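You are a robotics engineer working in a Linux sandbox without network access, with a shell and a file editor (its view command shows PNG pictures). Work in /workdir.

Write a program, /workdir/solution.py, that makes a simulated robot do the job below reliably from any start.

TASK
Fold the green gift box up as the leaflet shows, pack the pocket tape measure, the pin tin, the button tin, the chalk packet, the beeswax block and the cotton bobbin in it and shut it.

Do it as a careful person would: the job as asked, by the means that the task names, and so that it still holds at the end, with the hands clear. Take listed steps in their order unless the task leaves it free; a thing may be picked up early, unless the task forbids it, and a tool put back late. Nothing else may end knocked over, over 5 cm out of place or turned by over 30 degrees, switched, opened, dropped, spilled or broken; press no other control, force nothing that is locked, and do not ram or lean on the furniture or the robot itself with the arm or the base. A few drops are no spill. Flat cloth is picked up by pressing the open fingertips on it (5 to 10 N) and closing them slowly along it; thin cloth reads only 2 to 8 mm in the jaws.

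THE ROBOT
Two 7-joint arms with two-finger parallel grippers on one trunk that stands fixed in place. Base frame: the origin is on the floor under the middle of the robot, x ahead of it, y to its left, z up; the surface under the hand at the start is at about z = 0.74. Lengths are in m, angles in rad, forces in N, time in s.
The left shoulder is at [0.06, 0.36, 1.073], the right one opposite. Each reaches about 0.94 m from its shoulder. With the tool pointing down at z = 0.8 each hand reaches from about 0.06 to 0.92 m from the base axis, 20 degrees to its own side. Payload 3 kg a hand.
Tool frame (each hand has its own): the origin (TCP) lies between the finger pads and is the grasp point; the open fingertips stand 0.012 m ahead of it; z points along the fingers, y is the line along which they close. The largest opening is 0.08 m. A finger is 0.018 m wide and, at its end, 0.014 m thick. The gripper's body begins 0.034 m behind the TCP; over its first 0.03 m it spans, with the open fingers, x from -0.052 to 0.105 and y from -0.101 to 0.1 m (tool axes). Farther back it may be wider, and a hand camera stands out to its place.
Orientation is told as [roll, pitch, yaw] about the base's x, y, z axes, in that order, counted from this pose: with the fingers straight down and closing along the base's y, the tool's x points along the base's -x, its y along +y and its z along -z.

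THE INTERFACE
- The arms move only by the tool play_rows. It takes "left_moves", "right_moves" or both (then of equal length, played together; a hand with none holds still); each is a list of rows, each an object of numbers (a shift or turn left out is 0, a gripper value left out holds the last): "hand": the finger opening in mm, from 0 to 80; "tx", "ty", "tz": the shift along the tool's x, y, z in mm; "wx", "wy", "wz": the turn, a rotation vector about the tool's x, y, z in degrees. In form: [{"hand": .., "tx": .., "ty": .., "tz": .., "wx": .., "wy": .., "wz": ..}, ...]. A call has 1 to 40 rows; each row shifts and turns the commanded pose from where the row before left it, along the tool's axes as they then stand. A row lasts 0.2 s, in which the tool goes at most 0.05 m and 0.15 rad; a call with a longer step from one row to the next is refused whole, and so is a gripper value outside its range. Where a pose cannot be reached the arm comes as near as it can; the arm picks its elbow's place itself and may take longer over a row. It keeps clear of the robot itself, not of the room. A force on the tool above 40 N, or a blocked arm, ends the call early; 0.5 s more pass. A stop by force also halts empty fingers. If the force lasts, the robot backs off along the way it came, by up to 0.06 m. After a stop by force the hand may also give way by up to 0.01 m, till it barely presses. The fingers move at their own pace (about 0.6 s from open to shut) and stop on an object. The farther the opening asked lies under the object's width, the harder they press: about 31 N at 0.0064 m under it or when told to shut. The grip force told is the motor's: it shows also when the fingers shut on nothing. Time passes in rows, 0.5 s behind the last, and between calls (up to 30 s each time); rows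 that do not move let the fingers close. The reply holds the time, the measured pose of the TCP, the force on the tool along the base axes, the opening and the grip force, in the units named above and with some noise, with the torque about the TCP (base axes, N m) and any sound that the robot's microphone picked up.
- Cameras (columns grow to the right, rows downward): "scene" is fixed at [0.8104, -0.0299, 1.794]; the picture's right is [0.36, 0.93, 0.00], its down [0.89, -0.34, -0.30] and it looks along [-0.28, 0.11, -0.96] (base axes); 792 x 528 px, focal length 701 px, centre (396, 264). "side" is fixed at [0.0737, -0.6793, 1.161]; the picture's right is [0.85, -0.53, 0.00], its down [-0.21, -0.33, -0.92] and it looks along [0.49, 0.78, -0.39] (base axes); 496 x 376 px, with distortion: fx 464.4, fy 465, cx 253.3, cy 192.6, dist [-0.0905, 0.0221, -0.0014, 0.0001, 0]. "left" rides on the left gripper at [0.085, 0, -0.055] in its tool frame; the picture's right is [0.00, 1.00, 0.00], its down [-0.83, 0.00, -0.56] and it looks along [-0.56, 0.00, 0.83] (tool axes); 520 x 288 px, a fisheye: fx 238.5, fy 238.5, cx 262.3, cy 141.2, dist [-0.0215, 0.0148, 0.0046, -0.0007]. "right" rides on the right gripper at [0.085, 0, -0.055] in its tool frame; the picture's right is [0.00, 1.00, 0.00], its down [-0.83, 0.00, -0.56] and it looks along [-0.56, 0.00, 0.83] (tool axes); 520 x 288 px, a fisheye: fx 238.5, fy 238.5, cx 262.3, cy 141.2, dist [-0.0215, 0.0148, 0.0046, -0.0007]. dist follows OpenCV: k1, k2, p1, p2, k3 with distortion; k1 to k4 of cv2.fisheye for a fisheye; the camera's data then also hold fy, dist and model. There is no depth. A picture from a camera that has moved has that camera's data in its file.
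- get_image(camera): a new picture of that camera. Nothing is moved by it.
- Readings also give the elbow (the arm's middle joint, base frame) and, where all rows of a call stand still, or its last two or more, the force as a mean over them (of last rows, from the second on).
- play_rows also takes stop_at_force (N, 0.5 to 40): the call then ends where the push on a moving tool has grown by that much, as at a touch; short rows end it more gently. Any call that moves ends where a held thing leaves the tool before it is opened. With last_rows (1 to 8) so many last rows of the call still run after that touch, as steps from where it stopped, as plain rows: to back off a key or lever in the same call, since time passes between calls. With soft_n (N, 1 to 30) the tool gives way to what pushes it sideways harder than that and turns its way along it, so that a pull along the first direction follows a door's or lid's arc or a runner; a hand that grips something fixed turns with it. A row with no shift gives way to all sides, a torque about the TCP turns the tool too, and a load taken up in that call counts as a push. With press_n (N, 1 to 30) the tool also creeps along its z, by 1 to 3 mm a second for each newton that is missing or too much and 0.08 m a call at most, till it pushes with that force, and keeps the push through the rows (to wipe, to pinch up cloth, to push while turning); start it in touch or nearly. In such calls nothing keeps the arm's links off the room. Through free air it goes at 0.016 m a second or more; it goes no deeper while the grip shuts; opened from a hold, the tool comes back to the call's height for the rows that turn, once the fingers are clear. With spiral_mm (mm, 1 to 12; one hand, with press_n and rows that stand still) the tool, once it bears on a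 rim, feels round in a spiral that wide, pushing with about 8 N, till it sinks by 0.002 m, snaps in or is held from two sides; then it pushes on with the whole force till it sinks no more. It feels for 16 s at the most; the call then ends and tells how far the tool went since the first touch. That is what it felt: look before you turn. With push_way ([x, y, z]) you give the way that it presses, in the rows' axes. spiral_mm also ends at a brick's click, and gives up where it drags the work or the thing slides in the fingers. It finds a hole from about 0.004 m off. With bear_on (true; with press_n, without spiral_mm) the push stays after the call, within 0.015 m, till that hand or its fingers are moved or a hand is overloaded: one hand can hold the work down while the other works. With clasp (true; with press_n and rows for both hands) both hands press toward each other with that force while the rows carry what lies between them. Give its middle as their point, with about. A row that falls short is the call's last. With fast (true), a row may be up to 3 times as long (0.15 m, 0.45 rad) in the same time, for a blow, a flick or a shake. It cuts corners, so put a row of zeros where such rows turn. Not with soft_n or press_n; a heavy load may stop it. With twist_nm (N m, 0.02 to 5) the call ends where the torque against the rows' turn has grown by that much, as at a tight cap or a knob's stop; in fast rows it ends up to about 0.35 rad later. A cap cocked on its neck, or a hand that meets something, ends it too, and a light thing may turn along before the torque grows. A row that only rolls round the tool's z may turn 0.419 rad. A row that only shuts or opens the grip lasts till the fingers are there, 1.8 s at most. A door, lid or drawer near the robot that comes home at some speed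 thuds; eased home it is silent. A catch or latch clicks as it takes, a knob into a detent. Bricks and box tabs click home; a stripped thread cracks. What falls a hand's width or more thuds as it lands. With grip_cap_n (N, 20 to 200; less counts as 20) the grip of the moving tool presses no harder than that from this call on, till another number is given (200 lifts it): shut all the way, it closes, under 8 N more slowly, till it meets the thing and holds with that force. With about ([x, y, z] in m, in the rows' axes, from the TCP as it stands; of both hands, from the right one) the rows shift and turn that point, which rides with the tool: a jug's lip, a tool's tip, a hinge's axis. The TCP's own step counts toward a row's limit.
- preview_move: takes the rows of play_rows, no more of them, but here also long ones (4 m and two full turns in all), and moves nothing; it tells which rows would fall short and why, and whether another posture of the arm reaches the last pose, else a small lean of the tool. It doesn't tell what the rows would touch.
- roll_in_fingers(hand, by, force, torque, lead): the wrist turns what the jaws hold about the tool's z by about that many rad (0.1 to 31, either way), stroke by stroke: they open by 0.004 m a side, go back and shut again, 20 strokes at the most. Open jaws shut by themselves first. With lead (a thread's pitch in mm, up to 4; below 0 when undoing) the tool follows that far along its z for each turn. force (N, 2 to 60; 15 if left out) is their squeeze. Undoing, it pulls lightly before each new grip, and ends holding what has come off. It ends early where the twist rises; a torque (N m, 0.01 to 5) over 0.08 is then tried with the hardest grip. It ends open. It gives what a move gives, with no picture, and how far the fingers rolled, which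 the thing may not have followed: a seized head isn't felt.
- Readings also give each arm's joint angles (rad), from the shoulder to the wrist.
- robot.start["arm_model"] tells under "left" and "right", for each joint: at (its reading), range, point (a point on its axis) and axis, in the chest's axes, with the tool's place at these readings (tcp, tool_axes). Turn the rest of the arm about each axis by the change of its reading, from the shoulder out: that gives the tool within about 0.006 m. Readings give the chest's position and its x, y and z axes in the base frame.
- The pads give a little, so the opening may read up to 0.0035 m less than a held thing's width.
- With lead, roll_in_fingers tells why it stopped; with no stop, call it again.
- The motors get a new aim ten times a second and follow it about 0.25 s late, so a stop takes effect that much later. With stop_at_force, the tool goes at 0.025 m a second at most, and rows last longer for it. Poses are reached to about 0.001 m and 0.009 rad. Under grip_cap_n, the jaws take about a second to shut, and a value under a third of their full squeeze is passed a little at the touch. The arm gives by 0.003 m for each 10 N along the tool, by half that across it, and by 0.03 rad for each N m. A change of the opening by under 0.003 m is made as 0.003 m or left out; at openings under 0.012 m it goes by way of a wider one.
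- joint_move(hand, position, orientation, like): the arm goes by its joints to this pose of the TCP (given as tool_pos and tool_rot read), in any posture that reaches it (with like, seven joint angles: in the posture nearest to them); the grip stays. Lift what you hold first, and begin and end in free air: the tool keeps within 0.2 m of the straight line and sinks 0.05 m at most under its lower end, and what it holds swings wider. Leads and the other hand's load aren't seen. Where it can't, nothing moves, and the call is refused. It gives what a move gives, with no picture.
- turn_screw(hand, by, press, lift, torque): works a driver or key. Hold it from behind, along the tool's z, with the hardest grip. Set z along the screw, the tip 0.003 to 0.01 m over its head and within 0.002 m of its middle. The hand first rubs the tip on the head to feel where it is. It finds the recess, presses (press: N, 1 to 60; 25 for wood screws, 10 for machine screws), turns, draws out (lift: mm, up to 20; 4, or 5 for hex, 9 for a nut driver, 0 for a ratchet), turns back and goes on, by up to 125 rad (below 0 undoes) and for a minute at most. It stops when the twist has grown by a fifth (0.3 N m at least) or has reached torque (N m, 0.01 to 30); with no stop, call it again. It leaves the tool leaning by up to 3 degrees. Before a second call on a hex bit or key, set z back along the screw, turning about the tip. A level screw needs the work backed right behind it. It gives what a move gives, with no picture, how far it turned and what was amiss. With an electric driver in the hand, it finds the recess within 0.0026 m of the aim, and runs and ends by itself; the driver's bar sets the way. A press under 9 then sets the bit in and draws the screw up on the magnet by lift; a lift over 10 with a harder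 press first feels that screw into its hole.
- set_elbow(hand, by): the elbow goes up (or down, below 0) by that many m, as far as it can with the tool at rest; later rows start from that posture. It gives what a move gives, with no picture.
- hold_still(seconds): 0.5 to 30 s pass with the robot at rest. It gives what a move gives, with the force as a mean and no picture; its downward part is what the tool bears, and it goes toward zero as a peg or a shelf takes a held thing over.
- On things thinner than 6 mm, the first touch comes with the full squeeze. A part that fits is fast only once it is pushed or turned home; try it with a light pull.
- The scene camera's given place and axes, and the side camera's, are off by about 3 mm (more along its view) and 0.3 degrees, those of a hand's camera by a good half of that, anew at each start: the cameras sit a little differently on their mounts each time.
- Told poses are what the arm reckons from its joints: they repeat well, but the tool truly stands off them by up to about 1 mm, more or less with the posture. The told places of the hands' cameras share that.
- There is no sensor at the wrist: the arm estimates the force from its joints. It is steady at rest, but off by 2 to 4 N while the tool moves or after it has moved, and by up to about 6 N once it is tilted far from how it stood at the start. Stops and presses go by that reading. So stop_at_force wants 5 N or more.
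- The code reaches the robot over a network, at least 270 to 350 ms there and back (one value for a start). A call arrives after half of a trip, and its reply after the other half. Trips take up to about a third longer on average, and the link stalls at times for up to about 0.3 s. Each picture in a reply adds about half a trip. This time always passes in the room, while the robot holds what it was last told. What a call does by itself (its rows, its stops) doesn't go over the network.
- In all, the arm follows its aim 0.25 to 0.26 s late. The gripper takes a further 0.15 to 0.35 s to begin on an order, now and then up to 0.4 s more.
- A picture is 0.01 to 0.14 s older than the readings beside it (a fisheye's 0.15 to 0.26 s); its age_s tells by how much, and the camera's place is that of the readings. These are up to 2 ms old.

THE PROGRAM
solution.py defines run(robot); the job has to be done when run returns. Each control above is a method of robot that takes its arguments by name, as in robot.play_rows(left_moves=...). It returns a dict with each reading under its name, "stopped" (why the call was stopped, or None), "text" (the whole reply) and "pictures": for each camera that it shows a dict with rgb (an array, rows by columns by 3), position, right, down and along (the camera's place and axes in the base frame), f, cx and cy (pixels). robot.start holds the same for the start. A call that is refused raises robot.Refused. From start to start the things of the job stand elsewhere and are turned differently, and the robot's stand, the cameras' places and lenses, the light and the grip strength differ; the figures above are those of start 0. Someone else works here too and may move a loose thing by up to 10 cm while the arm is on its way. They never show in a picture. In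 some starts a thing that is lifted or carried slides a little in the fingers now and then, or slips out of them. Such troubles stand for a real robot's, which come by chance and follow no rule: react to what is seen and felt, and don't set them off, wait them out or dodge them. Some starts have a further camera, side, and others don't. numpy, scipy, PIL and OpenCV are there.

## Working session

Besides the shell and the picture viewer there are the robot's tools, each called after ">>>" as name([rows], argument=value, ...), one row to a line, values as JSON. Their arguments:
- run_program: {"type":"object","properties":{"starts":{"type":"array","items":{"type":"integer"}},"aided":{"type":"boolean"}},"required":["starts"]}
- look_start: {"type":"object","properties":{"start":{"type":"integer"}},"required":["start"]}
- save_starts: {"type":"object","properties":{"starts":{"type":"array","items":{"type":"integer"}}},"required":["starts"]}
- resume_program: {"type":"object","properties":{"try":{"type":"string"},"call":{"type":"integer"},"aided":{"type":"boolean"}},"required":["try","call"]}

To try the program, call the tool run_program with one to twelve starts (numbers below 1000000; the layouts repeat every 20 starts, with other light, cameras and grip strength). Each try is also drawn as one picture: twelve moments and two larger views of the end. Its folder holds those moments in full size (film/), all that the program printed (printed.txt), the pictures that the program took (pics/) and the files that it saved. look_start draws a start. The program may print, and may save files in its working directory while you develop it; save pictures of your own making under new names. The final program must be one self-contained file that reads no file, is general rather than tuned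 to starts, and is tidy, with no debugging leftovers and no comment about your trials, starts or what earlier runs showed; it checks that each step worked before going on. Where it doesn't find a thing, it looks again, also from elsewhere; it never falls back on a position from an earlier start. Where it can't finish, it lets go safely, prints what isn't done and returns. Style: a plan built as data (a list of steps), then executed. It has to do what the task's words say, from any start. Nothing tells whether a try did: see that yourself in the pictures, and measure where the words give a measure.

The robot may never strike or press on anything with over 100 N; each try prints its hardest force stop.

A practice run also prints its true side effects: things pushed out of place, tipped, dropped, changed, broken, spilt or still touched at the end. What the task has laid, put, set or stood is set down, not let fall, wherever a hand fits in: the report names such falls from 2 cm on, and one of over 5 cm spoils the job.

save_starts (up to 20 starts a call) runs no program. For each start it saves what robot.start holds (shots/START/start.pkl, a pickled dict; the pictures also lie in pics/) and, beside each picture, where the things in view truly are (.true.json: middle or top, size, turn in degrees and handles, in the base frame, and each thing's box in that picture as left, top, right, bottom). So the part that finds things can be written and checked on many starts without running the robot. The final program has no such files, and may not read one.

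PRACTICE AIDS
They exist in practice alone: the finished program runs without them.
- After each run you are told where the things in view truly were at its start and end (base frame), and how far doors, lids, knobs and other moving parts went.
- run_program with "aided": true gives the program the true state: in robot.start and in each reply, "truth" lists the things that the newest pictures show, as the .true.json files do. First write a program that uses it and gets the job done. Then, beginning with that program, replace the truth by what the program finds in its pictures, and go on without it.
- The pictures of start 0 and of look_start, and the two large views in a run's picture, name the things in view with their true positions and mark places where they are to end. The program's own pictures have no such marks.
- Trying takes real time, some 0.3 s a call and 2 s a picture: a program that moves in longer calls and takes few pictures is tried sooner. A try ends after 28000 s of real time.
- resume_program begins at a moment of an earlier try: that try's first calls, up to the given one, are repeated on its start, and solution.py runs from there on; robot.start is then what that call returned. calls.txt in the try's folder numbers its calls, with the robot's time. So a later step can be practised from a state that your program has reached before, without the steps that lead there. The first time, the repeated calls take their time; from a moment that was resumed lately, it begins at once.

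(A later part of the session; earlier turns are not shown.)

>>> run_program(starts=[245,246,264,266,267,268,271,274,281,289,293,296], aided=true)

```text
start 245: the program ran to its end; ended at 887 s after 369 calls; force stops 0; side effects: none; picture: runs/089_start245/film.png
truly, at the start (base frame, m): green gift box middle [0.588, 0.19, 0.741], turned -24.0 degrees; pocket tape measure middle [0.598, -0.141, 0.749], turned -120.0 degrees; green gift box inside top [0.589, 0.192, 0.743], turned -24.0 degrees; pin tin middle [0.531, -0.336, 0.748], turned 17.0 degrees; button tin middle [0.805, -0.175, 0.749], turned -117.0 degrees; chalk packet middle [0.804, -0.089, 0.748], turned -71.0 degrees; beeswax block middle [0.726, 0.011, 0.749], turned -131.0 degrees; cotton bobbin middle [0.64, -0.227, 0.749], turned -21.0 degrees; green gift box back wall middle [0.632, 0.288, 0.741], turned to -0.0 degrees (shut 90.0, open 0.0); green gift box right side middle [0.694, 0.142, 0.741], turned to 0.0 degrees (shut 90.0, open 0.0); green gift box front wall middle [0.544, 0.093, 0.741], turned to -0.0 degrees (shut 90.0, open 0.0); green gift box left side middle [0.482, 0.238, 0.741], turned to 0.0 degrees (shut 90.0, open 0.0); green gift box wall top middle [0.532, 0.067, 0.741], turned to -0.0 degrees (shut 90.0, open 0.0); green gift box right back ear middle [0.738, 0.239, 0.741], turned to 0.0 degrees (shut 90.0, open 0.0); green gift box right front ear middle [0.65, 0.044, 0.741], turned to -0.0 degrees (shut 90.0, open 0.0); green gift box left back ear middle [0.526, 0.335, 0.741], turned to 0.0 degrees (shut 90.0, open 0.0)
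truly, at the end (base frame, m): green gift box middle [0.528, 0.092, 0.741], turned -3.0 degrees; pocket tape measure middle [0.476, 0.064, 0.752], turned -119.0 degrees; green gift box inside top [0.528, 0.093, 0.743], turned -3.0 degrees; pin tin middle [0.473, 0.129, 0.751], turned 87.0 degrees; button tin middle [0.582, 0.056, 0.752], turned -117.0 degrees; chalk packet middle [0.587, 0.127, 0.751], turned -93.0 degrees; beeswax block middle [0.529, 0.131, 0.752], turned -93.0 degrees; cotton bobbin middle [0.527, 0.069, 0.752], turned -16.0 degrees; green gift box wall top middle [0.525, 0.013, 0.792], turned to 82.8 degrees (shut 90.0, open 0.0); green gift box front wall middle [0.525, 0.01, 0.767], turned to 89.5 degrees (shut 90.0, open 0.0); green gift box inner wall middle [0.525, 0.017, 0.768], turned to 96.3 degrees (shut 90.0, open 0.0); green gift box lid flap middle [0.525, 0.021, 0.769], turned to 86.5 degrees (shut 90.0, open 0.0); green gift box right front ear middle [0.587, 0.01, 0.767], turned to 89.6 degrees (shut 90.0, open 0.0); green gift box left front ear middle [0.462, 0.016, 0.767], turned to 89.6 degrees (shut 90.0, open 0.0); green gift box lid middle [0.529, 0.099, 0.79], turned to 93.3 degrees (shut 90.0, open 0.0); green gift box right lid wing middle [0.615, 0.092, 0.771], turned to 90.9 degrees (shut 90.0, open 0.0)
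truly, parts that move: green gift box back wall turns from 90 (shut) to 0 (open) degrees: -0 at the start, -0.7 to 90.5 on the way, 87.5 at the end; green gift box right side turns from 90 (shut) to 0 (open) degrees: 0 at the start, 0 to 139 on the way, 89.4 at the end; green gift box front wall turns from 90 (shut) to 0 (open) degrees: -0 at the start, -0 to 91.7 on the way, 89.5 at the end; green gift box left side turns from 90 (shut) to 0 (open) degrees: 0 at the start, -1.1 to 140.6 on the way, 89.4 at the end; green gift box wall top turns from 90 (shut) to 0 (open) degrees: -0 at the start, -0 to 96.4 on the way, 82.8 at the end; green gift box right back ear turns from 90 (shut) to 0 (open) degrees: 0 at the start, -6.7 to 145 on the way, 89.5 at the end; green gift box right front ear turns from 90 (shut) to 0 (open) degrees: -0 at the start, -6.5 to 139.3 on the way, 89.6 at the end; green gift box left back ear turns from 90 (shut) to 0 (open) degrees: 0 at the start, -9.5 to 145.4 on the way, 89.5 at the end
done

start 246: the program ran to its end; ended at 1149 s after 474 calls; force stops 4, the hardest at 40 N; side effects: none; picture: runs/089_start246/film.png
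truly, at the start (base frame, m): green gift box middle [0.466, 0.037, 0.741], turned 12.0 degrees; pocket tape measure middle [0.6, -0.256, 0.749], turned 162.0 degrees; green gift box inside top [0.466, 0.039, 0.743], turned 12.0 degrees; pin tin middle [0.304, -0.157, 0.748], turned -22.0 degrees; button tin middle [0.35, -0.27, 0.749], turned 56.0 degrees; chalk packet middle [0.502, -0.253, 0.748], turned 55.0 degrees; beeswax block middle [0.417, -0.348, 0.749], turned 55.0 degrees; cotton bobbin middle [0.514, -0.385, 0.749], turned 59.0 degrees; green gift box left side middle [0.352, 0.013, 0.741], turned to 0.0 degrees (shut 90.0, open 0.0); green gift box back wall middle [0.444, 0.142, 0.741], turned to -0.0 degrees (shut 90.0, open 0.0); green gift box left back ear middle [0.33, 0.117, 0.741], turned to 0.0 degrees (shut 90.0, open 0.0); green gift box front wall middle [0.489, -0.067, 0.741], turned to -0.0 degrees (shut 90.0, open 0.0); green gift box left front ear middle [0.375, -0.092, 0.741], turned to -0.0 degrees (shut 90.0, open 0.0); green gift box wall top middle [0.495, -0.095, 0.741], turned to -0.0 degrees (shut 90.0, open 0.0); green gift box right side middle [0.581, 0.062, 0.741], turned to 0.0 degrees (shut 90.0, open 0.0); green gift box inner wall middle [0.501, -0.122, 0.741], turned to -0.0 degrees (shut 90.0, open 0.0)
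truly, at the end (base frame, m): green gift box middle [0.441, 0.121, 0.741], turned 3.0 degrees; pocket tape measure middle [0.39, 0.09, 0.752], turned 156.0 degrees; green gift box inside top [0.441, 0.123, 0.743], turned 3.0 degrees; pin tin middle [0.38, 0.157, 0.751], turned 93.0 degrees; button tin middle [0.495, 0.092, 0.752], turned 64.0 degrees; chalk packet middle [0.494, 0.163, 0.751], turned 93.0 degrees; beeswax block middle [0.439, 0.163, 0.752], turned 92.0 degrees; cotton bobbin middle [0.443, 0.101, 0.752], turned 54.0 degrees; green gift box wall top middle [0.445, 0.043, 0.792], turned to 83.7 degrees (shut 90.0, open 0.0); green gift box front wall middle [0.445, 0.039, 0.767], turned to 89.5 degrees (shut 90.0, open 0.0); green gift box inner wall middle [0.445, 0.046, 0.768], turned to 96.6 degrees (shut 90.0, open 0.0); green gift box lid flap middle [0.445, 0.051, 0.765], turned to 84.0 degrees (shut 90.0, open 0.0); green gift box left front ear middle [0.383, 0.039, 0.767], turned to 89.6 degrees (shut 90.0, open 0.0); green gift box right front ear middle [0.507, 0.046, 0.767], turned to 89.6 degrees (shut 90.0, open 0.0); green gift box lid middle [0.44, 0.128, 0.789], turned to 94.4 degrees (shut 90.0, open 0.0); green gift box left lid wing middle [0.354, 0.121, 0.769], turned to 89.8 degrees (shut 90.0, open 0.0)
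truly, parts that move: green gift box left side turns from 90 (shut) to 0 (open) degrees: 0 at the start, 0 to 139.5 on the way, 90 at the end; green gift box back wall turns from 90 (shut) to 0 (open) degrees: -0 at the start, -0.7 to 90.5 on the way, 87.6 at the end; green gift box left back ear turns from 90 (shut) to 0 (open) degrees: 0 at the start, -7.3 to 147.7 on the way, 89.5 at the end; green gift box front wall turns from 90 (shut) to 0 (open) degrees: -0 at the start, -0 to 91.6 on the way, 89.5 at the end; green gift box left front ear turns from 90 (shut) to 0 (open) degrees: -0 at the start, -7.1 to 141 on the way, 89.6 at the end; green gift box wall top turns from 90 (shut) to 0 (open) degrees: -0 at the start, -0 to 97 on the way, 83.7 at the end; green gift box right side turns from 90 (shut) to 0 (open) degrees: 0 at the start, 0 to 141 on the way, 89.6 at the end; green gift box inner wall turns from 90 (shut) to 0 (open) degrees: -0 at the start, -0 to 105.6 on the way, 96.6 at the end
crease the far wing: stopped in row 3 (left hand): the force on the tool passed its limit at 40 N (the reading
crease the far wing: stopped in row 3 (left hand): the force on the tool passed its limit at 40 N (the reading
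crease the far wing: stopped in row 3 (left hand): the force on the tool passed its limit at 40 N (the reading
raise the back wall: stopped in row 15 (right hand): the force on the tool passed its limit at 40 N (the readi
done

start 264: the program ran to its end; ended at 1006 s after 399 calls; force stops 2, the hardest at 40 N; side effects: none; picture: runs/089_start264/film.png
truly, at the start (base frame, m): green gift box middle [0.505, 0.113, 0.741], turned -20.0 degrees; pocket tape measure middle [0.377, -0.201, 0.749], turned -119.0 degrees; green gift box inside top [0.505, 0.114, 0.743], turned -20.0 degrees; pin tin middle [0.681, -0.375, 0.748], turned -20.0 degrees; button tin middle [0.495, -0.259, 0.749], turned -167.0 degrees; chalk packet middle [0.603, -0.255, 0.748], turned -126.0 degrees; beeswax block middle [0.451, -0.399, 0.749], turned 111.0 degrees; cotton bobbin middle [0.535, -0.14, 0.749], turned 131.0 degrees; green gift box front wall middle [0.468, 0.012, 0.741], turned to -0.0 degrees (shut 90.0, open 0.0); green gift box wall top middle [0.459, -0.014, 0.741], turned to -0.0 degrees (shut 90.0, open 0.0); green gift box right front ear middle [0.577, -0.028, 0.741], turned to -0.0 degrees (shut 90.0, open 0.0); green gift box inner wall middle [0.449, -0.041, 0.741], turned to -0.0 degrees (shut 90.0, open 0.0); green gift box right side middle [0.614, 0.073, 0.741], turned to 0.0 degrees (shut 90.0, open 0.0); green gift box left front ear middle [0.359, 0.052, 0.741], turned to -0.0 degrees (shut 90.0, open 0.0); green gift box left side middle [0.395, 0.153, 0.741], turned to 0.0 degrees (shut 90.0, open 0.0); green gift box back wall middle [0.541, 0.213, 0.741], turned to -0.0 degrees (shut 90.0, open 0.0)
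truly, at the end (base frame, m): green gift box middle [0.502, 0.069, 0.741], turned -3.0 degrees; pocket tape measure middle [0.448, 0.035, 0.752], turned -116.0 degrees; green gift box inside top [0.502, 0.071, 0.743], turned -3.0 degrees; pin tin middle [0.447, 0.11, 0.751], turned 86.0 degrees; button tin middle [0.553, 0.034, 0.752], turned -160.0 degrees; chalk packet middle [0.56, 0.106, 0.751], turned -93.0 degrees; beeswax block middle [0.503, 0.11, 0.752], turned -94.0 degrees; cotton bobbin middle [0.502, 0.049, 0.752], turned 138.0 degrees; green gift box wall top middle [0.497, -0.009, 0.792], turned to 82.5 degrees (shut 90.0, open 0.0); green gift box lid flap middle [0.498, -0.001, 0.772], turned to 87.5 degrees (shut 90.0, open 0.0); green gift box front wall middle [0.497, -0.013, 0.767], turned to 89.5 degrees (shut 90.0, open 0.0); green gift box inner wall middle [0.497, -0.006, 0.768], turned to 96.6 degrees (shut 90.0, open 0.0); green gift box left front ear middle [0.435, -0.006, 0.767], turned to 89.6 degrees (shut 90.0, open 0.0); green gift box right front ear middle [0.56, -0.013, 0.767], turned to 89.6 degrees (shut 90.0, open 0.0); green gift box lid middle [0.502, 0.076, 0.792], turned to 92.1 degrees (shut 90.0, open 0.0); green gift box left lid wing middle [0.418, 0.078, 0.773], turned to 97.7 degrees (shut 90.0, open 0.0)
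truly, parts that move: green gift box front wall turns from 90 (shut) to 0 (open) degrees: -0 at the start, -0 to 92.3 on the way, 89.5 at the end; green gift box wall top turns from 90 (shut) to 0 (open) degrees: -0 at the start, -0 to 97.2 on the way, 82.5 at the end; green gift box right front ear turns from 90 (shut) to 0 (open) degrees: -0 at the start, -10.1 to 138.4 on the way, 89.6 at the end; green gift box inner wall turns from 90 (shut) to 0 (open) degrees: -0 at the start, -0 to 102.1 on the way, 96.6 at the end; green gift box right side turns from 90 (shut) to 0 (open) degrees: 0 at the start, 0 to 141 on the way, 89.2 at the end; green gift box left front ear turns from 90 (shut) to 0 (open) degrees: -0 at the start, -6 to 140.2 on the way, 89.6 at the end; green gift box left side turns from 90 (shut) to 0 (open) degrees: 0 at the start, 0 to 138.7 on the way, 89.7 at the end; green gift box back wall turns from 90 (shut) to 0 (open) degrees: -0 at the start, -0.3 to 90.5 on the way, 87.5 at the end
raise the back wall: stopped in row 15 (right hand): the force on the tool passed its limit at 40 N (the readi
shut the lid: stopped in row 18 (right hand): the force on the tool passed its limit at 40 N (the readings are
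done

start 266: the program ran to its end; ended at 988 s after 397 calls; force stops 1, the hardest at 40 N; side effects: none; picture: runs/089_start266/film.png
truly, at the start (base frame, m): green gift box middle [0.466, 0.037, 0.741], turned 12.0 degrees; pocket tape measure middle [0.6, -0.256, 0.749], turned 162.0 degrees; green gift box inside top [0.466, 0.039, 0.743], turned 12.0 degrees; pin tin middle [0.304, -0.157, 0.748], turned -22.0 degrees; button tin middle [0.35, -0.27, 0.749], turned 56.0 degrees; chalk packet middle [0.502, -0.253, 0.748], turned 55.0 degrees; beeswax block middle [0.417, -0.348, 0.749], turned 55.0 degrees; cotton bobbin middle [0.514, -0.385, 0.749], turned 59.0 degrees; green gift box right side middle [0.581, 0.062, 0.741], turned to 0.0 degrees (shut 90.0, open 0.0); leaflet middle [0.759, 0.191, 0.873], turned -79.0 degrees; green gift box right front ear middle [0.603, -0.043, 0.741], turned to -0.0 degrees (shut 90.0, open 0.0); green gift box right back ear middle [0.558, 0.166, 0.741], turned to 0.0 degrees (shut 90.0, open 0.0); green gift box front wall middle [0.489, -0.067, 0.741], turned to -0.0 degrees (shut 90.0, open 0.0); green gift box wall top middle [0.495, -0.095, 0.741], turned to -0.0 degrees (shut 90.0, open 0.0); green gift box back wall middle [0.444, 0.142, 0.741], turned to -0.0 degrees (shut 90.0, open 0.0); green gift box inner wall middle [0.501, -0.122, 0.741], turned to -0.0 degrees (shut 90.0, open 0.0)
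truly, at the end (base frame, m): green gift box middle [0.443, 0.141, 0.741], turned 3.0 degrees; pocket tape measure middle [0.393, 0.112, 0.752], turned 156.0 degrees; green gift box inside top [0.443, 0.143, 0.743], turned 3.0 degrees; pin tin middle [0.386, 0.175, 0.751], turned 93.0 degrees; button tin middle [0.499, 0.112, 0.752], turned 62.0 degrees; chalk packet middle [0.499, 0.181, 0.751], turned 92.0 degrees; beeswax block middle [0.44, 0.182, 0.752], turned 92.0 degrees; cotton bobbin middle [0.443, 0.121, 0.752], turned 54.0 degrees; green gift box wall top middle [0.447, 0.063, 0.792], turned to 83.7 degrees (shut 90.0, open 0.0); green gift box front wall middle [0.447, 0.059, 0.767], turned to 89.5 degrees (shut 90.0, open 0.0); green gift box inner wall middle [0.447, 0.066, 0.768], turned to 95.5 degrees (shut 90.0, open 0.0); green gift box lid flap middle [0.446, 0.071, 0.766], turned to 85.4 degrees (shut 90.0, open 0.0); green gift box right front ear middle [0.509, 0.066, 0.767], turned to 89.6 degrees (shut 90.0, open 0.0); green gift box left front ear middle [0.385, 0.06, 0.767], turned to 89.6 degrees (shut 90.0, open 0.0); green gift box lid middle [0.443, 0.148, 0.789], turned to 94.4 degrees (shut 90.0, open 0.0); green gift box right lid wing middle [0.53, 0.15, 0.769], turned to 90.9 degrees (shut 90.0, open 0.0)
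truly, parts that move: green gift box right side turns from 90 (shut) to 0 (open) degrees: 0 at the start, 0 to 139.3 on the way, 89.6 at the end; green gift box right front ear turns from 90 (shut) to 0 (open) degrees: -0 at the start, -6.7 to 140.9 on the way, 89.6 at the end; green gift box right back ear turns from 90 (shut) to 0 (open) degrees: 0 at the start, -6.9 to 145.5 on the way, 89.6 at the end; green gift box front wall turns from 90 (shut) to 0 (open) degrees: -0 at the start, -0 to 90.6 on the way, 89.5 at the end; green gift box wall top turns from 90 (shut) to 0 (open) degrees: -0 at the start, -0 to 97.1 on the way, 83.7 at the end; green gift box back wall turns from 90 (shut) to 0 (open) degrees: -0 at the start, -1 to 90.5 on the way, 87.6 at the end; green gift box inner wall turns from 90 (shut) to 0 (open) degrees: -0 at the start, -0 to 109.1 on the way, 95.5 at the end; green gift box lid flap turns from 90 (shut) to 0 (open) degrees: 0 at the start, 0 to 99.5 on the way, 85.4 at the end
raise the back wall: stopped in row 17 (right hand): the force on the tool passed its limit at 40 N (the readi
done

start 267: the program ran to its end; ended at 910 s after 367 calls; force stops 0; side effects: none; picture: runs/089_start267/film.png
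truly, at the start (base frame, m): green gift box middle [0.569, 0.038, 0.741], turned 1.0 degrees; pocket tape measure middle [0.498, -0.224, 0.749], turned -35.0 degrees; green gift box inside top [0.569, 0.04, 0.743], turned 1.0 degrees; pin tin middle [0.685, -0.32, 0.748], turned 176.0 degrees; button tin middle [0.643, -0.215, 0.749], turned -112.0 degrees; chalk packet middle [0.756, -0.197, 0.748], turned -85.0 degrees; beeswax block middle [0.773, -0.332, 0.749], turned 100.0 degrees; cotton bobbin middle [0.772, -0.104, 0.749], turned -104.0 degrees; green gift box left side middle [0.452, 0.037, 0.741], turned to 0.0 degrees (shut 90.0, open 0.0); green gift box left back ear middle [0.451, 0.143, 0.741], turned to 0.0 degrees (shut 90.0, open 0.0); green gift box left front ear middle [0.453, -0.071, 0.741], turned to -0.0 degrees (shut 90.0, open 0.0); green gift box back wall middle [0.567, 0.145, 0.741], turned to -0.0 degrees (shut 90.0, open 0.0); green gift box left lid wing middle [0.46, 0.248, 0.741], turned to 0.0 degrees (shut 90.0, open 0.0); green gift box front wall middle [0.57, -0.069, 0.741], turned to -0.0 degrees (shut 90.0, open 0.0); green gift box wall top middle [0.57, -0.097, 0.741], turned to -0.0 degrees (shut 90.0, open 0.0); green gift box inner wall middle [0.571, -0.125, 0.741], turned to -0.0 degrees (shut 90.0, open 0.0)
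truly, at the end (base frame, m): green gift box middle [0.531, 0.018, 0.741], turned 9.0 degrees; pocket tape measure middle [0.486, -0.018, 0.752], turned -37.0 degrees; green gift box inside top [0.531, 0.02, 0.743], turned 9.0 degrees; pin tin middle [0.469, 0.046, 0.751], turned -81.0 degrees; button tin middle [0.588, -0.004, 0.752], turned -109.0 degrees; chalk packet middle [0.58, 0.064, 0.751], turned -81.0 degrees; beeswax block middle [0.523, 0.06, 0.752], turned 98.0 degrees; cotton bobbin middle [0.534, -0.005, 0.752], turned -110.0 degrees; green gift box wall top middle [0.543, -0.06, 0.792], turned to 84.3 degrees (shut 90.0, open 0.0); green gift box front wall middle [0.544, -0.063, 0.767], turned to 89.5 degrees (shut 90.0, open 0.0); green gift box inner wall middle [0.543, -0.056, 0.768], turned to 94.8 degrees (shut 90.0, open 0.0); green gift box lid flap middle [0.542, -0.051, 0.766], turned to 85.6 degrees (shut 90.0, open 0.0); green gift box right front ear middle [0.605, -0.05, 0.767], turned to 89.6 degrees (shut 90.0, open 0.0); green gift box left front ear middle [0.481, -0.069, 0.767], turned to 89.6 degrees (shut 90.0, open 0.0); green gift box lid middle [0.53, 0.025, 0.789], turned to 94.1 degrees (shut 90.0, open 0.0); green gift box right lid wing middle [0.617, 0.035, 0.77], turned to 90.6 degrees (shut 90.0, open 0.0)
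truly, parts that move: green gift box left side turns from 90 (shut) to 0 (open) degrees: 0 at the start, 0 to 141.2 on the way, 89.5 at the end; green gift box left back ear turns from 90 (shut) to 0 (open) degrees: 0 at the start, -10.7 to 145.8 on the way, 89.5 at the end; green gift box left front ear turns from 90 (shut) to 0 (open) degrees: -0 at the start, -10.5 to 138.4 on the way, 89.6 at the end; green gift box back wall turns from 90 (shut) to 0 (open) degrees: -0 at the start, -0.8 to 90.5 on the way, 87.6 at the end; green gift box left lid wing turns from 90 (shut) to 0 (open) degrees: 0 at the start, 0 to 155.4 on the way, 90.7 at the end; green gift box front wall turns from 90 (shut) to 0 (open) degrees: -0 at the start, -0 to 90.5 on the way, 89.5 at the end; green gift box wall top turns from 90 (shut) to 0 (open) degrees: -0 at the start, -0 to 96.7 on the way, 84.3 at the end; green gift box inner wall turns from 90 (shut) to 0 (open) degrees: -0 at the start, -0 to 108.8 on the way, 94.8 at the end
done

start 268: the program ran to its end; ended at 921 s after 357 calls; force stops 0; side effects: none; picture: runs/089_start268/film.png
truly, at the start (base frame, m): green gift box middle [0.39, 0.113, 0.741], turned 7.0 degrees; pocket tape measure middle [0.475, -0.134, 0.749], turned 127.0 degrees; green gift box inside top [0.389, 0.115, 0.743], turned 7.0 degrees; pin tin middle [0.318, -0.18, 0.748], turned -145.0 degrees; button tin middle [0.539, -0.347, 0.749], turned 169.0 degrees; chalk packet middle [0.567, -0.261, 0.748], turned -68.0 degrees; beeswax block middle [0.568, -0.111, 0.749], turned -63.0 degrees; cotton bobbin middle [0.379, -0.286, 0.749], turned 94.0 degrees; green gift box front wall middle [0.403, 0.007, 0.741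], turned to -0.0 degrees (shut 90.0, open 0.0); green gift box wall top middle [0.406, -0.021, 0.741], turned to -0.0 degrees (shut 90.0, open 0.0); green gift box inner wall middle [0.41, -0.048, 0.741], turned to -0.0 degrees (shut 90.0, open 0.0); green gift box right front ear middle [0.519, 0.021, 0.741], turned to -0.0 degrees (shut 90.0, open 0.0); green gift box right side middle [0.505, 0.128, 0.741], turned to 0.0 degrees (shut 90.0, open 0.0); green gift box left front ear middle [0.287, -0.008, 0.741], turned to -0.0 degrees (shut 90.0, open 0.0); green gift box left side middle [0.274, 0.099, 0.741], turned to 0.0 degrees (shut 90.0, open 0.0); green gift box back wall middle [0.376, 0.219, 0.741], turned to -0.0 degrees (shut 90.0, open 0.0)
truly, at the end (base frame, m): green gift box middle [0.438, 0.122, 0.741], turned 0.0 degrees; pocket tape measure middle [0.387, 0.094, 0.752], turned 135.0 degrees; green gift box inside top [0.438, 0.124, 0.743], turned 0.0 degrees; pin tin middle [0.381, 0.157, 0.751], turned -90.0 degrees; button tin middle [0.492, 0.087, 0.752], turned 171.0 degrees; chalk packet middle [0.495, 0.157, 0.751], turned 90.0 degrees; beeswax block middle [0.438, 0.165, 0.752], turned -90.0 degrees; cotton bobbin middle [0.439, 0.101, 0.752], turned 100.0 degrees; green gift box wall top middle [0.437, 0.044, 0.792], turned to 83.1 degrees (shut 90.0, open 0.0); green gift box front wall middle [0.437, 0.041, 0.767], turned to 89.5 degrees (shut 90.0, open 0.0); green gift box inner wall middle [0.437, 0.048, 0.768], turned to 96.1 degrees (shut 90.0, open 0.0); green gift box lid flap middle [0.437, 0.052, 0.766], turned to 85.4 degrees (shut 90.0, open 0.0); green gift box right front ear middle [0.5, 0.044, 0.767], turned to 89.6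 degrees (shut 90.0, open 0.0); green gift box left front ear middle [0.375, 0.044, 0.767], turned to 89.6 degrees (shut 90.0, open 0.0); green gift box lid middle [0.438, 0.129, 0.789], turned to 94.3 degrees (shut 90.0, open 0.0); green gift box left lid wing middle [0.353, 0.127, 0.77], turned to 98.0 degrees (shut 90.0, open 0.0)
truly, parts that move: green gift box front wall turns from 90 (shut) to 0 (open) degrees: -0 at the start, -0 to 90.7 on the way, 89.5 at the end; green gift box wall top turns from 90 (shut) to 0 (open) degrees: -0 at the start, -0 to 97 on the way, 83.1 at the end; green gift box inner wall turns from 90 (shut) to 0 (open) degrees: -0 at the start, -0 to 103 on the way, 96.1 at the end; green gift box right front ear turns from 90 (shut) to 0 (open) degrees: -0 at the start, -6.7 to 138 on the way, 89.6 at the end; green gift box right side turns from 90 (shut) to 0 (open) degrees: 0 at the start, 0 to 139.4 on the way, 89.6 at the end; green gift box left front ear turns from 90 (shut) to 0 (open) degrees: -0 at the start, -11.3 to 138.9 on the way, 89.6 at the end; green gift box left side turns from 90 (shut) to 0 (open) degrees: 0 at the start, 0 to 141.6 on the way, 89.6 at the end; green gift box back wall turns from 90 (shut) to 0 (open) degrees: -0 at the start, -0.4 to 90.5 on the way, 87.6 at the end
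done

start 271: the program ran to its end; ended at 1081 s after 444 calls; force stops 5, the hardest at 57 N; side effects: none; picture: runs/089_start271/film.png
truly, at the start (base frame, m): green gift box middle [0.501, 0.095, 0.741], turned 2.0 degrees; pocket tape measure middle [0.587, -0.342, 0.749], turned -22.0 degrees; green gift box inside top [0.501, 0.097, 0.743], turned 2.0 degrees; pin tin middle [0.53, -0.19, 0.748], turned 149.0 degrees; button tin middle [0.464, -0.265, 0.749], turned -102.0 degrees; chalk packet middle [0.452, -0.161, 0.748], turned 87.0 degrees; beeswax block middle [0.666, -0.098, 0.749], turned 93.0 degrees; cotton bobbin middle [0.708, -0.276, 0.749], turned 39.0 degrees; green gift box back wall middle [0.498, 0.202, 0.741], turned to -0.0 degrees (shut 90.0, open 0.0); green gift box right side middle [0.618, 0.099, 0.741], turned to 0.0 degrees (shut 90.0, open 0.0); green gift box right back ear middle [0.614, 0.205, 0.741], turned to 0.0 degrees (shut 90.0, open 0.0); green gift box front wall middle [0.504, -0.012, 0.741], turned to -0.0 degrees (shut 90.0, open 0.0); green gift box left side middle [0.384, 0.091, 0.741], turned to 0.0 degrees (shut 90.0, open 0.0); green gift box left back ear middle [0.381, 0.198, 0.741], turned to 0.0 degrees (shut 90.0, open 0.0); green gift box right front ear middle [0.621, -0.008, 0.741], turned to -0.0 degrees (shut 90.0, open 0.0); green gift box wall top middle [0.505, -0.04, 0.741], turned to -0.0 degrees (shut 90.0, open 0.0)
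truly, at the end (base frame, m): green gift box middle [0.522, 0.011, 0.741], turned 1.0 degrees; pocket tape measure middle [0.467, -0.038, 0.752], turned -8.0 degrees; green gift box inside top [0.522, 0.012, 0.743], turned 1.0 degrees; pin tin middle [0.452, 0.015, 0.751], turned -90.0 degrees; button tin middle [0.577, -0.039, 0.752], turned -111.0 degrees; chalk packet middle [0.589, 0.008, 0.751], turned 82.0 degrees; beeswax block middle [0.522, 0.053, 0.752], turned 91.0 degrees; cotton bobbin middle [0.523, -0.01, 0.752], turned 36.0 degrees; green gift box wall top middle [0.523, -0.068, 0.792], turned to 82.1 degrees (shut 90.0, open 0.0); green gift box left front ear middle [0.46, -0.068, 0.767], turned to 89.6 degrees (shut 90.0, open 0.0); green gift box front wall middle [0.523, -0.071, 0.767], turned to 89.5 degrees (shut 90.0, open 0.0); green gift box inner wall middle [0.523, -0.064, 0.768], turned to 97.0 degrees (shut 90.0, open 0.0); green gift box right front ear middle [0.586, -0.067, 0.767], turned to 89.6 degrees (shut 90.0, open 0.0); green gift box left side middle [0.43, 0.01, 0.767], turned to 88.8 degrees (shut 90.0, open 0.0); green gift box lid flap middle [0.522, 0.105, 0.916], turned to 66.0 degrees (shut 90.0, open 0.0); green gift box right side middle [0.614, 0.011, 0.767], turned to 88.8 degrees (shut 90.0, open 0.0)
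truly, parts that move: green gift box back wall turns from 90 (shut) to 0 (open) degrees: -0 at the start, -0.1 to 32.2 on the way, 18.2 at the end; green gift box right side turns from 90 (shut) to 0 (open) degrees: 0 at the start, 0 to 139.9 on the way, 88.8 at the end; green gift box right back ear turns from 90 (shut) to 0 (open) degrees: 0 at the start, -8.1 to 172 on the way, 103.6 at the end; green gift box front wall turns from 90 (shut) to 0 (open) degrees: -0 at the start, -0 to 91.3 on the way, 89.5 at the end; green gift box left side turns from 90 (shut) to 0 (open) degrees: 0 at the start, 0 to 140.7 on the way, 88.8 at the end; green gift box left back ear turns from 90 (shut) to 0 (open) degrees: 0 at the start, -9.6 to 143.3 on the way, 85.5 at the end; green gift box right front ear turns from 90 (shut) to 0 (open) degrees: -0 at the start, -7.9 to 139.9 on the way, 89.6 at the end; green gift box wall top turns from 90 (shut) to 0 (open) degrees: -0 at the start, -0 to 97.1 on the way, 82.1 at the end
raise the back wall: stopped in row 26 (right hand): the force on the tool passed its limit at 40 N (the readi
shut the lid: the lid does not stay shut
shut the lid: the lid does not stay shut
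shut the lid: stopped in row 16 (left hand): the force on the tool passed its limit at 44 N (the readings are 
shut the lid: stopped in row 16 (left hand): the force on the tool passed its limit at 45 N (the readings are 
Not done from 22 shut the lid

start 274: the program ran to its end; ended at 944 s after 385 calls; force stops 0; side effects: none; picture: runs/089_start274/film.png
truly, at the start (base frame, m): green gift box middle [0.477, 0.194, 0.741], turned 17.0 degrees; pocket tape measure middle [0.49, -0.076, 0.749], turned 9.0 degrees; green gift box inside top [0.476, 0.196, 0.743], turned 17.0 degrees; pin tin middle [0.363, -0.185, 0.748], turned -119.0 degrees; button tin middle [0.372, -0.08, 0.749], turned -42.0 degrees; chalk packet middle [0.455, -0.274, 0.748], turned 79.0 degrees; beeswax block middle [0.541, -0.203, 0.749], turned -65.0 degrees; cotton bobbin middle [0.579, -0.101, 0.749], turned -93.0 degrees; green gift box right front ear middle [0.619, 0.126, 0.741], turned to -0.0 degrees (shut 90.0, open 0.0); green gift box right side middle [0.588, 0.229, 0.741], turned to 0.0 degrees (shut 90.0, open 0.0); green gift box front wall middle [0.508, 0.092, 0.741], turned to -0.0 degrees (shut 90.0, open 0.0); green gift box wall top middle [0.516, 0.065, 0.741], turned to -0.0 degrees (shut 90.0, open 0.0); leaflet middle [0.814, 0.261, 0.873], turned -100.0 degrees; green gift box inner wall middle [0.524, 0.039, 0.741], turned to -0.0 degrees (shut 90.0, open 0.0); green gift box right back ear middle [0.557, 0.33, 0.741], turned to 0.0 degrees (shut 90.0, open 0.0); green gift box back wall middle [0.445, 0.297, 0.741], turned to -0.0 degrees (shut 90.0, open 0.0)
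truly, at the end (base frame, m): green gift box middle [0.444, 0.14, 0.741], turned -1.0 degrees; pocket tape measure middle [0.395, 0.114, 0.752], turned 8.0 degrees; green gift box inside top [0.444, 0.142, 0.743], turned -1.0 degrees; pin tin middle [0.389, 0.178, 0.751], turned -91.0 degrees; button tin middle [0.498, 0.107, 0.752], turned -42.0 degrees; chalk packet middle [0.502, 0.176, 0.751], turned 89.0 degrees; beeswax block middle [0.443, 0.182, 0.752], turned -91.0 degrees; cotton bobbin middle [0.443, 0.118, 0.752], turned -86.0 degrees; green gift box wall top middle [0.443, 0.062, 0.792], turned to 82.3 degrees (shut 90.0, open 0.0); green gift box front wall middle [0.443, 0.059, 0.767], turned to 89.5 degrees (shut 90.0, open 0.0); green gift box inner wall middle [0.443, 0.066, 0.768], turned to 96.8 degrees (shut 90.0, open 0.0); green gift box lid flap middle [0.443, 0.07, 0.767], turned to 86.0 degrees (shut 90.0, open 0.0); green gift box right front ear middle [0.505, 0.061, 0.767], turned to 89.6 degrees (shut 90.0, open 0.0); green gift box left front ear middle [0.38, 0.063, 0.767], turned to 89.6 degrees (shut 90.0, open 0.0); green gift box lid middle [0.445, 0.147, 0.79], turned to 93.7 degrees (shut 90.0, open 0.0); green gift box right lid wing middle [0.531, 0.143, 0.77], turned to 92.7 degrees (shut 90.0, open 0.0)
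truly, parts that move: green gift box right front ear turns from 90 (shut) to 0 (open) degrees: -0 at the start, -6.7 to 139.2 on the way, 89.6 at the end; green gift box right side turns from 90 (shut) to 0 (open) degrees: 0 at the start, 0 to 139.3 on the way, 89.4 at the end; green gift box front wall turns from 90 (shut) to 0 (open) degrees: -0 at the start, -0 to 91.7 on the way, 89.5 at the end; green gift box wall top turns from 90 (shut) to 0 (open) degrees: -0 at the start, -0 to 97.1 on the way, 82.3 at the end; green gift box inner wall turns from 90 (shut) to 0 (open) degrees: -0 at the start, -0 to 106.5 on the way, 96.8 at the end; green gift box right back ear turns from 90 (shut) to 0 (open) degrees: 0 at the start, -6.7 to 144.5 on the way, 89.6 at the end; green gift box back wall turns from 90 (shut) to 0 (open) degrees: -0 at the start, -0.7 to 90.5 on the way, 87.6 at the end; green gift box left back ear turns from 90 (shut) to 0 (open) degrees: 0 at the start, -10.2 to 142.7 on the way, 89.6 at the end
done

start 281: the program ran to its end; ended at 1052 s after 428 calls; force stops 2, the hardest at 40 N; side effects: none; picture: runs/089_start281/film.png
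truly, at the start (base frame, m): green gift box middle [0.545, 0.175, 0.741], turned 32.0 degrees; pocket tape measure middle [0.443, -0.095, 0.749], turned -76.0 degrees; green gift box inside top [0.544, 0.176, 0.743], turned 32.0 degrees; pin tin middle [0.418, -0.321, 0.748], turned 5.0 degrees; button tin middle [0.366, 0.009, 0.749], turned -155.0 degrees; chalk packet middle [0.59, -0.114, 0.748], turned -116.0 degrees; beeswax block middle [0.694, -0.125, 0.749], turned -108.0 degrees; cotton bobbin middle [0.486, -0.265, 0.749], turned 166.0 degrees; green gift box left side middle [0.446, 0.112, 0.741], turned to 0.0 degrees (shut 90.0, open 0.0); green gift box left front ear middle [0.504, 0.022, 0.741], turned to -0.0 degrees (shut 90.0, open 0.0); green gift box front wall middle [0.602, 0.085, 0.741], turned to -0.0 degrees (shut 90.0, open 0.0); green gift box wall top middle [0.617, 0.061, 0.741], turned to -0.0 degrees (shut 90.0, open 0.0); green gift box inner wall middle [0.632, 0.037, 0.741], turned to -0.0 degrees (shut 90.0, open 0.0); green gift box left back ear middle [0.39, 0.202, 0.741], turned to 0.0 degrees (shut 90.0, open 0.0); green gift box back wall middle [0.488, 0.265, 0.741], turned to -0.0 degrees (shut 90.0, open 0.0); green gift box right side middle [0.643, 0.237, 0.741], turned to 0.0 degrees (shut 90.0, open 0.0)
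truly, at the end (base frame, m): green gift box middle [0.504, 0.114, 0.741], turned 1.0 degrees; pocket tape measure middle [0.453, 0.086, 0.752], turned -79.0 degrees; green gift box inside top [0.504, 0.116, 0.743], turned 1.0 degrees; pin tin middle [0.446, 0.15, 0.751], turned 91.0 degrees; button tin middle [0.557, 0.085, 0.752], turned -137.0 degrees; chalk packet middle [0.559, 0.153, 0.751], turned -89.0 degrees; beeswax block middle [0.501, 0.157, 0.752], turned -89.0 degrees; cotton bobbin middle [0.505, 0.093, 0.752], turned 159.0 degrees; green gift box wall top middle [0.506, 0.036, 0.792], turned to 82.3 degrees (shut 90.0, open 0.0); green gift box front wall middle [0.506, 0.032, 0.767], turned to 89.5 degrees (shut 90.0, open 0.0); green gift box inner wall middle [0.506, 0.04, 0.768], turned to 96.8 degrees (shut 90.0, open 0.0); green gift box lid flap middle [0.505, 0.044, 0.766], turned to 85.4 degrees (shut 90.0, open 0.0); green gift box right front ear middle [0.568, 0.037, 0.767], turned to 89.6 degrees (shut 90.0, open 0.0); green gift box left front ear middle [0.443, 0.035, 0.767], turned to 89.6 degrees (shut 90.0, open 0.0); green gift box lid middle [0.504, 0.121, 0.789], turned to 94.3 degrees (shut 90.0, open 0.0); green gift box left lid wing middle [0.419, 0.117, 0.77], turned to 97.3 degrees (shut 90.0, open 0.0)
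truly, parts that move: green gift box left side turns from 90 (shut) to 0 (open) degrees: 0 at the start, 0 to 140 on the way, 89.6 at the end; green gift box left front ear turns from 90 (shut) to 0 (open) degrees: -0 at the start, -8.1 to 138.6 on the way, 89.6 at the end; green gift box front wall turns from 90 (shut) to 0 (open) degrees: -0 at the start, -0 to 92.6 on the way, 89.5 at the end; green gift box wall top turns from 90 (shut) to 0 (open) degrees: -0 at the start, -0 to 97.1 on the way, 82.3 at the end; green gift box inner wall turns from 90 (shut) to 0 (open) degrees: -0 at the start, -0 to 106.8 on the way, 96.8 at the end; green gift box left back ear turns from 90 (shut) to 0 (open) degrees: 0 at the start, -8.3 to 145.4 on the way, 89.5 at the end; green gift box back wall turns from 90 (shut) to 0 (open) degrees: -0 at the start, -0.6 to 90.5 on the way, 87.6 at the end; green gift box right side turns from 90 (shut) to 0 (open) degrees: 0 at the start, 0 to 139.4 on the way, 89.6 at the end
start the flap: stopped in row 5 (left hand): the force on the tool passed its limit at 40 N (the readings are
raise the back wall: stopped in row 20 (right hand): the force on the tool passed its limit at 40 N (the readi
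done

start 289: the program ran to its end; ended at 1165 s after 472 calls; force stops 4, the hardest at 40 N; side effects: none; picture: runs/089_start289/film.png
truly, at the start (base frame, m): green gift box middle [0.563, 0.165, 0.741], turned 25.0 degrees; pocket tape measure middle [0.691, -0.119, 0.749], turned -133.0 degrees; green gift box inside top [0.562, 0.166, 0.743], turned 25.0 degrees; pin tin middle [0.457, -0.047, 0.748], turned 125.0 degrees; button tin middle [0.612, -0.179, 0.749], turned 175.0 degrees; chalk packet middle [0.463, -0.325, 0.748], turned -7.0 degrees; beeswax block middle [0.49, -0.18, 0.749], turned 165.0 degrees; cotton bobbin middle [0.816, -0.227, 0.749], turned -116.0 degrees; green gift box right side middle [0.669, 0.213, 0.741], turned to 0.0 degrees (shut 90.0, open 0.0); green gift box right back ear middle [0.625, 0.31, 0.741], turned to 0.0 degrees (shut 90.0, open 0.0); green gift box back wall middle [0.519, 0.262, 0.741], turned to -0.0 degrees (shut 90.0, open 0.0); green gift box right front ear middle [0.714, 0.116, 0.741], turned to -0.0 degrees (shut 90.0, open 0.0); green gift box front wall middle [0.608, 0.068, 0.741], turned to -0.0 degrees (shut 90.0, open 0.0); green gift box wall top middle [0.62, 0.042, 0.741], turned to -0.0 degrees (shut 90.0, open 0.0); green gift box left side middle [0.457, 0.116, 0.741], turned to 0.0 degrees (shut 90.0, open 0.0); green gift box right lid wing middle [0.571, 0.401, 0.741], turned to 0.0 degrees (shut 90.0, open 0.0)
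truly, at the end (base frame, m): green gift box middle [0.495, 0.121, 0.741], turned 4.0 degrees; pocket tape measure middle [0.447, 0.09, 0.752], turned -130.0 degrees; green gift box inside top [0.495, 0.123, 0.743], turned 4.0 degrees; pin tin middle [0.436, 0.152, 0.751], turned 95.0 degrees; button tin middle [0.55, 0.092, 0.752], turned 179.0 degrees; chalk packet middle [0.547, 0.162, 0.751], turned 94.0 degrees; beeswax block middle [0.49, 0.164, 0.752], turned -85.0 degrees; cotton bobbin middle [0.496, 0.101, 0.752], turned -116.0 degrees; green gift box wall top middle [0.501, 0.043, 0.792], turned to 83.1 degrees (shut 90.0, open 0.0); green gift box front wall middle [0.501, 0.04, 0.767], turned to 89.5 degrees (shut 90.0, open 0.0); green gift box inner wall middle [0.501, 0.047, 0.768], turned to 96.1 degrees (shut 90.0, open 0.0); green gift box lid flap middle [0.501, 0.051, 0.766], turned to 85.4 degrees (shut 90.0, open 0.0); green gift box right front ear middle [0.563, 0.048, 0.767], turned to 89.6 degrees (shut 90.0, open 0.0); green gift box left front ear middle [0.439, 0.038, 0.767], turned to 89.6 degrees (shut 90.0, open 0.0); green gift box lid middle [0.495, 0.128, 0.789], turned to 94.3 degrees (shut 90.0, open 0.0); green gift box left lid wing middle [0.411, 0.119, 0.77], turned to 98.4 degrees (shut 90.0, open 0.0)
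truly, parts that move: green gift box right side turns from 90 (shut) to 0 (open) degrees: 0 at the start, 0 to 139.4 on the way, 89.6 at the end; green gift box right back ear turns from 90 (shut) to 0 (open) degrees: 0 at the start, -7 to 143.8 on the way, 89.6 at the end; green gift box back wall turns from 90 (shut) to 0 (open) degrees: -0 at the start, -0.6 to 90.5 on the way, 87.6 at the end; green gift box right front ear turns from 90 (shut) to 0 (open) degrees: -0 at the start, -6.8 to 139.8 on the way, 89.6 at the end; green gift box front wall turns from 90 (shut) to 0 (open) degrees: -0 at the start, -0 to 92 on the way, 89.5 at the end; green gift box wall top turns from 90 (shut) to 0 (open) degrees: -0 at the start, -0 to 96.9 on the way, 83.1 at the end; green gift box left side turns from 90 (shut) to 0 (open) degrees: 0 at the start, 0 to 140.3 on the way, 89.6 at the end; green gift box right lid wing turns from 90 (shut) to 0 (open) degrees: 0 at the start, 0 to 156.8 on the way, 91.9 at the end
raise the back wall: stopped in row 20 (right hand): the force on the tool passed its limit at 40 N (the readi
raise the back wall: stopped in row 5 (right hand): the force on the tool passed its limit at 40 N (the readin
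raise the back wall: stopped in row 7 (right hand): the force on the tool passed its limit at 40 N (the readin
done

start 293: the program ran to its end; ended at 1770 s after 792 calls; force stops 3, the hardest at 40 N; side effects: none; picture: runs/089_start293/film.png
truly, at the start (base frame, m): green gift box middle [0.602, 0.271, 0.741], turned 30.0 degrees; pocket tape measure middle [0.636, -0.077, 0.749], turned 81.0 degrees; green gift box inside top [0.601, 0.272, 0.743], turned 30.0 degrees; pin tin middle [0.776, -0.123, 0.748], turned 25.0 degrees; button tin middle [0.561, -0.007, 0.749], turned 72.0 degrees; chalk packet middle [0.719, 0.041, 0.748], turned -55.0 degrees; beeswax block middle [0.819, -0.049, 0.749], turned 16.0 degrees; cotton bobbin middle [0.691, -0.161, 0.749], turned -66.0 degrees; green gift box front wall middle [0.656, 0.178, 0.741], turned to -0.0 degrees (shut 90.0, open 0.0); green gift box left side middle [0.501, 0.212, 0.741], turned to 0.0 degrees (shut 90.0, open 0.0); green gift box left front ear middle [0.555, 0.119, 0.741], turned to -0.0 degrees (shut 90.0, open 0.0); green gift box wall top middle [0.67, 0.154, 0.741], turned to -0.0 degrees (shut 90.0, open 0.0); green gift box inner wall middle [0.684, 0.13, 0.741], turned to -0.0 degrees (shut 90.0, open 0.0); green gift box back wall middle [0.548, 0.363, 0.741], turned to -0.0 degrees (shut 90.0, open 0.0); green gift box left back ear middle [0.448, 0.304, 0.741], turned to 0.0 degrees (shut 90.0, open 0.0); green gift box right side middle [0.703, 0.329, 0.741], turned to 0.0 degrees (shut 90.0, open 0.0)
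truly, at the end (base frame, m): green gift box middle [0.553, 0.104, 0.741], turned 11.0 degrees; pocket tape measure middle [0.509, 0.065, 0.752], turned 89.0 degrees; green gift box inside top [0.553, 0.105, 0.743], turned 11.0 degrees; pin tin middle [0.491, 0.129, 0.751], turned 101.0 degrees; button tin middle [0.613, 0.083, 0.752], turned 70.0 degrees; chalk packet middle [0.602, 0.15, 0.751], turned -79.0 degrees; beeswax block middle [0.548, 0.153, 0.752], turned 101.0 degrees; cotton bobbin middle [0.557, 0.083, 0.752], turned -64.0 degrees; green gift box lid flap middle [0.502, 0.361, 0.859], turned to 54.0 degrees (shut 90.0, open 0.0); green gift box left lid wing middle [0.434, 0.27, 0.82], turned to 98.2 degrees (shut 90.0, open 0.0); green gift box lid middle [0.516, 0.293, 0.802], turned to -0.6 degrees (shut 90.0, open 0.0); green gift box right lid wing middle [0.603, 0.303, 0.821], turned to 89.7 degrees (shut 90.0, open 0.0); green gift box left front ear middle [0.507, 0.015, 0.767], turned to 89.6 degrees (shut 90.0, open 0.0); green gift box wall top middle [0.568, 0.027, 0.792], turned to 83.3 degrees (shut 90.0, open 0.0); green gift box front wall middle [0.569, 0.023, 0.767], turned to 89.5 degrees (shut 90.0, open 0.0); green gift box inner wall middle [0.568, 0.03, 0.768], turned to 95.8 degrees (shut 90.0, open 0.0)
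truly, parts that move: green gift box front wall turns from 90 (shut) to 0 (open) degrees: -0 at the start, -0 to 93 on the way, 89.5 at the end; green gift box left side turns from 90 (shut) to 0 (open) degrees: 0 at the start, -0.1 to 139.6 on the way, 89 at the end; green gift box left front ear turns from 90 (shut) to 0 (open) degrees: -0 at the start, -7.2 to 140.4 on the way, 89.6 at the end; green gift box wall top turns from 90 (shut) to 0 (open) degrees: -0 at the start, -0 to 97.2 on the way, 83.3 at the end; green gift box inner wall turns from 90 (shut) to 0 (open) degrees: -0 at the start, -0 to 103.4 on the way, 95.8 at the end; green gift box back wall turns from 90 (shut) to 0 (open) degrees: -0 at the start, -0.7 to 29 on the way, 28.9 at the end; green gift box left back ear turns from 90 (shut) to 0 (open) degrees: 0 at the start, -7.4 to 143.6 on the way, 83.2 at the end; green gift box right side turns from 90 (shut) to 0 (open) degrees: 0 at the start, 0 to 139.2 on the way, 89 at the end
raise the back wall: stopped in row 6 (right hand): the force on the tool passed its limit at 40 N (the readin
raise the back wall: stopped in row 6 (right hand): the force on the tool passed its limit at 40 N (the readin
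raise the back wall: stopped in row 27 (right hand): the force on the tool passed its limit at 40 N (the readi
pack the cotton bobbin: the cotton bobbin does not show in the box
pack the cotton bobbin: the cotton bobbin cannot be picked up
pack the cotton bobbin: the cotton bobbin cannot be picked up
pack the cotton bobbin: the cotton bobbin does not show in the box
Not done from 21 pack the cotton bobbin

start 296: the program ran to its end; ended at 1003 s after 412 calls; force stops 0; side effects: none; picture: runs/089_start296/film.png
truly, at the start (base frame, m): green gift box middle [0.509, 0.208, 0.741], turned 19.0 degrees; pocket tape measure middle [0.35, -0.023, 0.749], turned -113.0 degrees; green gift box inside top [0.509, 0.209, 0.743], turned 19.0 degrees; pin tin middle [0.459, -0.241, 0.748], turned -135.0 degrees; button tin middle [0.349, -0.13, 0.749], turned 118.0 degrees; chalk packet middle [0.636, -0.178, 0.748], turned 127.0 degrees; beeswax block middle [0.524, -0.093, 0.749], turned -106.0 degrees; cotton bobbin middle [0.442, -0.161, 0.749], turned 69.0 degrees; green gift box front wall middle [0.544, 0.107, 0.741], turned to -0.0 degrees (shut 90.0, open 0.0); green gift box right side middle [0.62, 0.246, 0.741], turned to 0.0 degrees (shut 90.0, open 0.0); green gift box wall top middle [0.553, 0.08, 0.741], turned to -0.0 degrees (shut 90.0, open 0.0); green gift box right front ear middle [0.654, 0.144, 0.741], turned to -0.0 degrees (shut 90.0, open 0.0); green gift box inner wall middle [0.562, 0.054, 0.741], turned to -0.0 degrees (shut 90.0, open 0.0); green gift box left side middle [0.399, 0.17, 0.741], turned to 0.0 degrees (shut 90.0, open 0.0); green gift box back wall middle [0.474, 0.309, 0.741], turned to -0.0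 degrees (shut 90.0, open 0.0); leaflet middle [0.771, 0.281, 0.873], turned -83.0 degrees
truly, at the end (base frame, m): green gift box middle [0.452, 0.154, 0.741], turned 4.0 degrees; pocket tape measure middle [0.402, 0.121, 0.752], turned -113.0 degrees; green gift box inside top [0.452, 0.155, 0.743], turned 4.0 degrees; pin tin middle [0.394, 0.185, 0.751], turned -86.0 degrees; button tin middle [0.509, 0.126, 0.752], turned 121.0 degrees; chalk packet middle [0.506, 0.196, 0.751], turned -84.0 degrees; beeswax block middle [0.451, 0.195, 0.752], turned -86.0 degrees; cotton bobbin middle [0.456, 0.132, 0.752], turned 66.0 degrees; green gift box wall top middle [0.458, 0.075, 0.792], turned to 80.9 degrees (shut 90.0, open 0.0); green gift box front wall middle [0.458, 0.072, 0.767], turned to 89.5 degrees (shut 90.0, open 0.0); green gift box inner wall middle [0.457, 0.079, 0.768], turned to 98.2 degrees (shut 90.0, open 0.0); green gift box lid flap middle [0.457, 0.084, 0.767], turned to 86.1 degrees (shut 90.0, open 0.0); green gift box right front ear middle [0.52, 0.08, 0.767], turned to 89.6 degrees (shut 90.0, open 0.0); green gift box left front ear middle [0.395, 0.071, 0.767], turned to 89.6 degrees (shut 90.0, open 0.0); green gift box lid middle [0.451, 0.161, 0.79], turned to 93.7 degrees (shut 90.0, open 0.0); green gift box right lid wing middle [0.538, 0.164, 0.77], turned to 90.3 degrees (shut 90.0, open 0.0)
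truly, parts that move: green gift box front wall turns from 90 (shut) to 0 (open) degrees: -0 at the start, -0 to 91.1 on the way, 89.5 at the end; green gift box right side turns from 90 (shut) to 0 (open) degrees: 0 at the start, 0 to 138.5 on the way, 89.4 at the end; green gift box wall top turns from 90 (shut) to 0 (open) degrees: -0 at the start, -0 to 96.9 on the way, 80.9 at the end; green gift box right front ear turns from 90 (shut) to 0 (open) degrees: -0 at the start, -5.8 to 140.8 on the way, 89.6 at the end; green gift box inner wall turns from 90 (shut) to 0 (open) degrees: -0 at the start, -0 to 100.2 on the way, 98.2 at the end; green gift box left side turns from 90 (shut) to 0 (open) degrees: 0 at the start, 0 to 141.2 on the way, 89.4 at the end; green gift box back wall turns from 90 (shut) to 0 (open) degrees: -0 at the start, -0.6 to 90.5 on the way, 87.6 at the end; green gift box left back ear turns from 90 (shut) to 0 (open) degrees: 0 at the start, -10.9 to 143.3 on the way, 89.7 at the end
done
```

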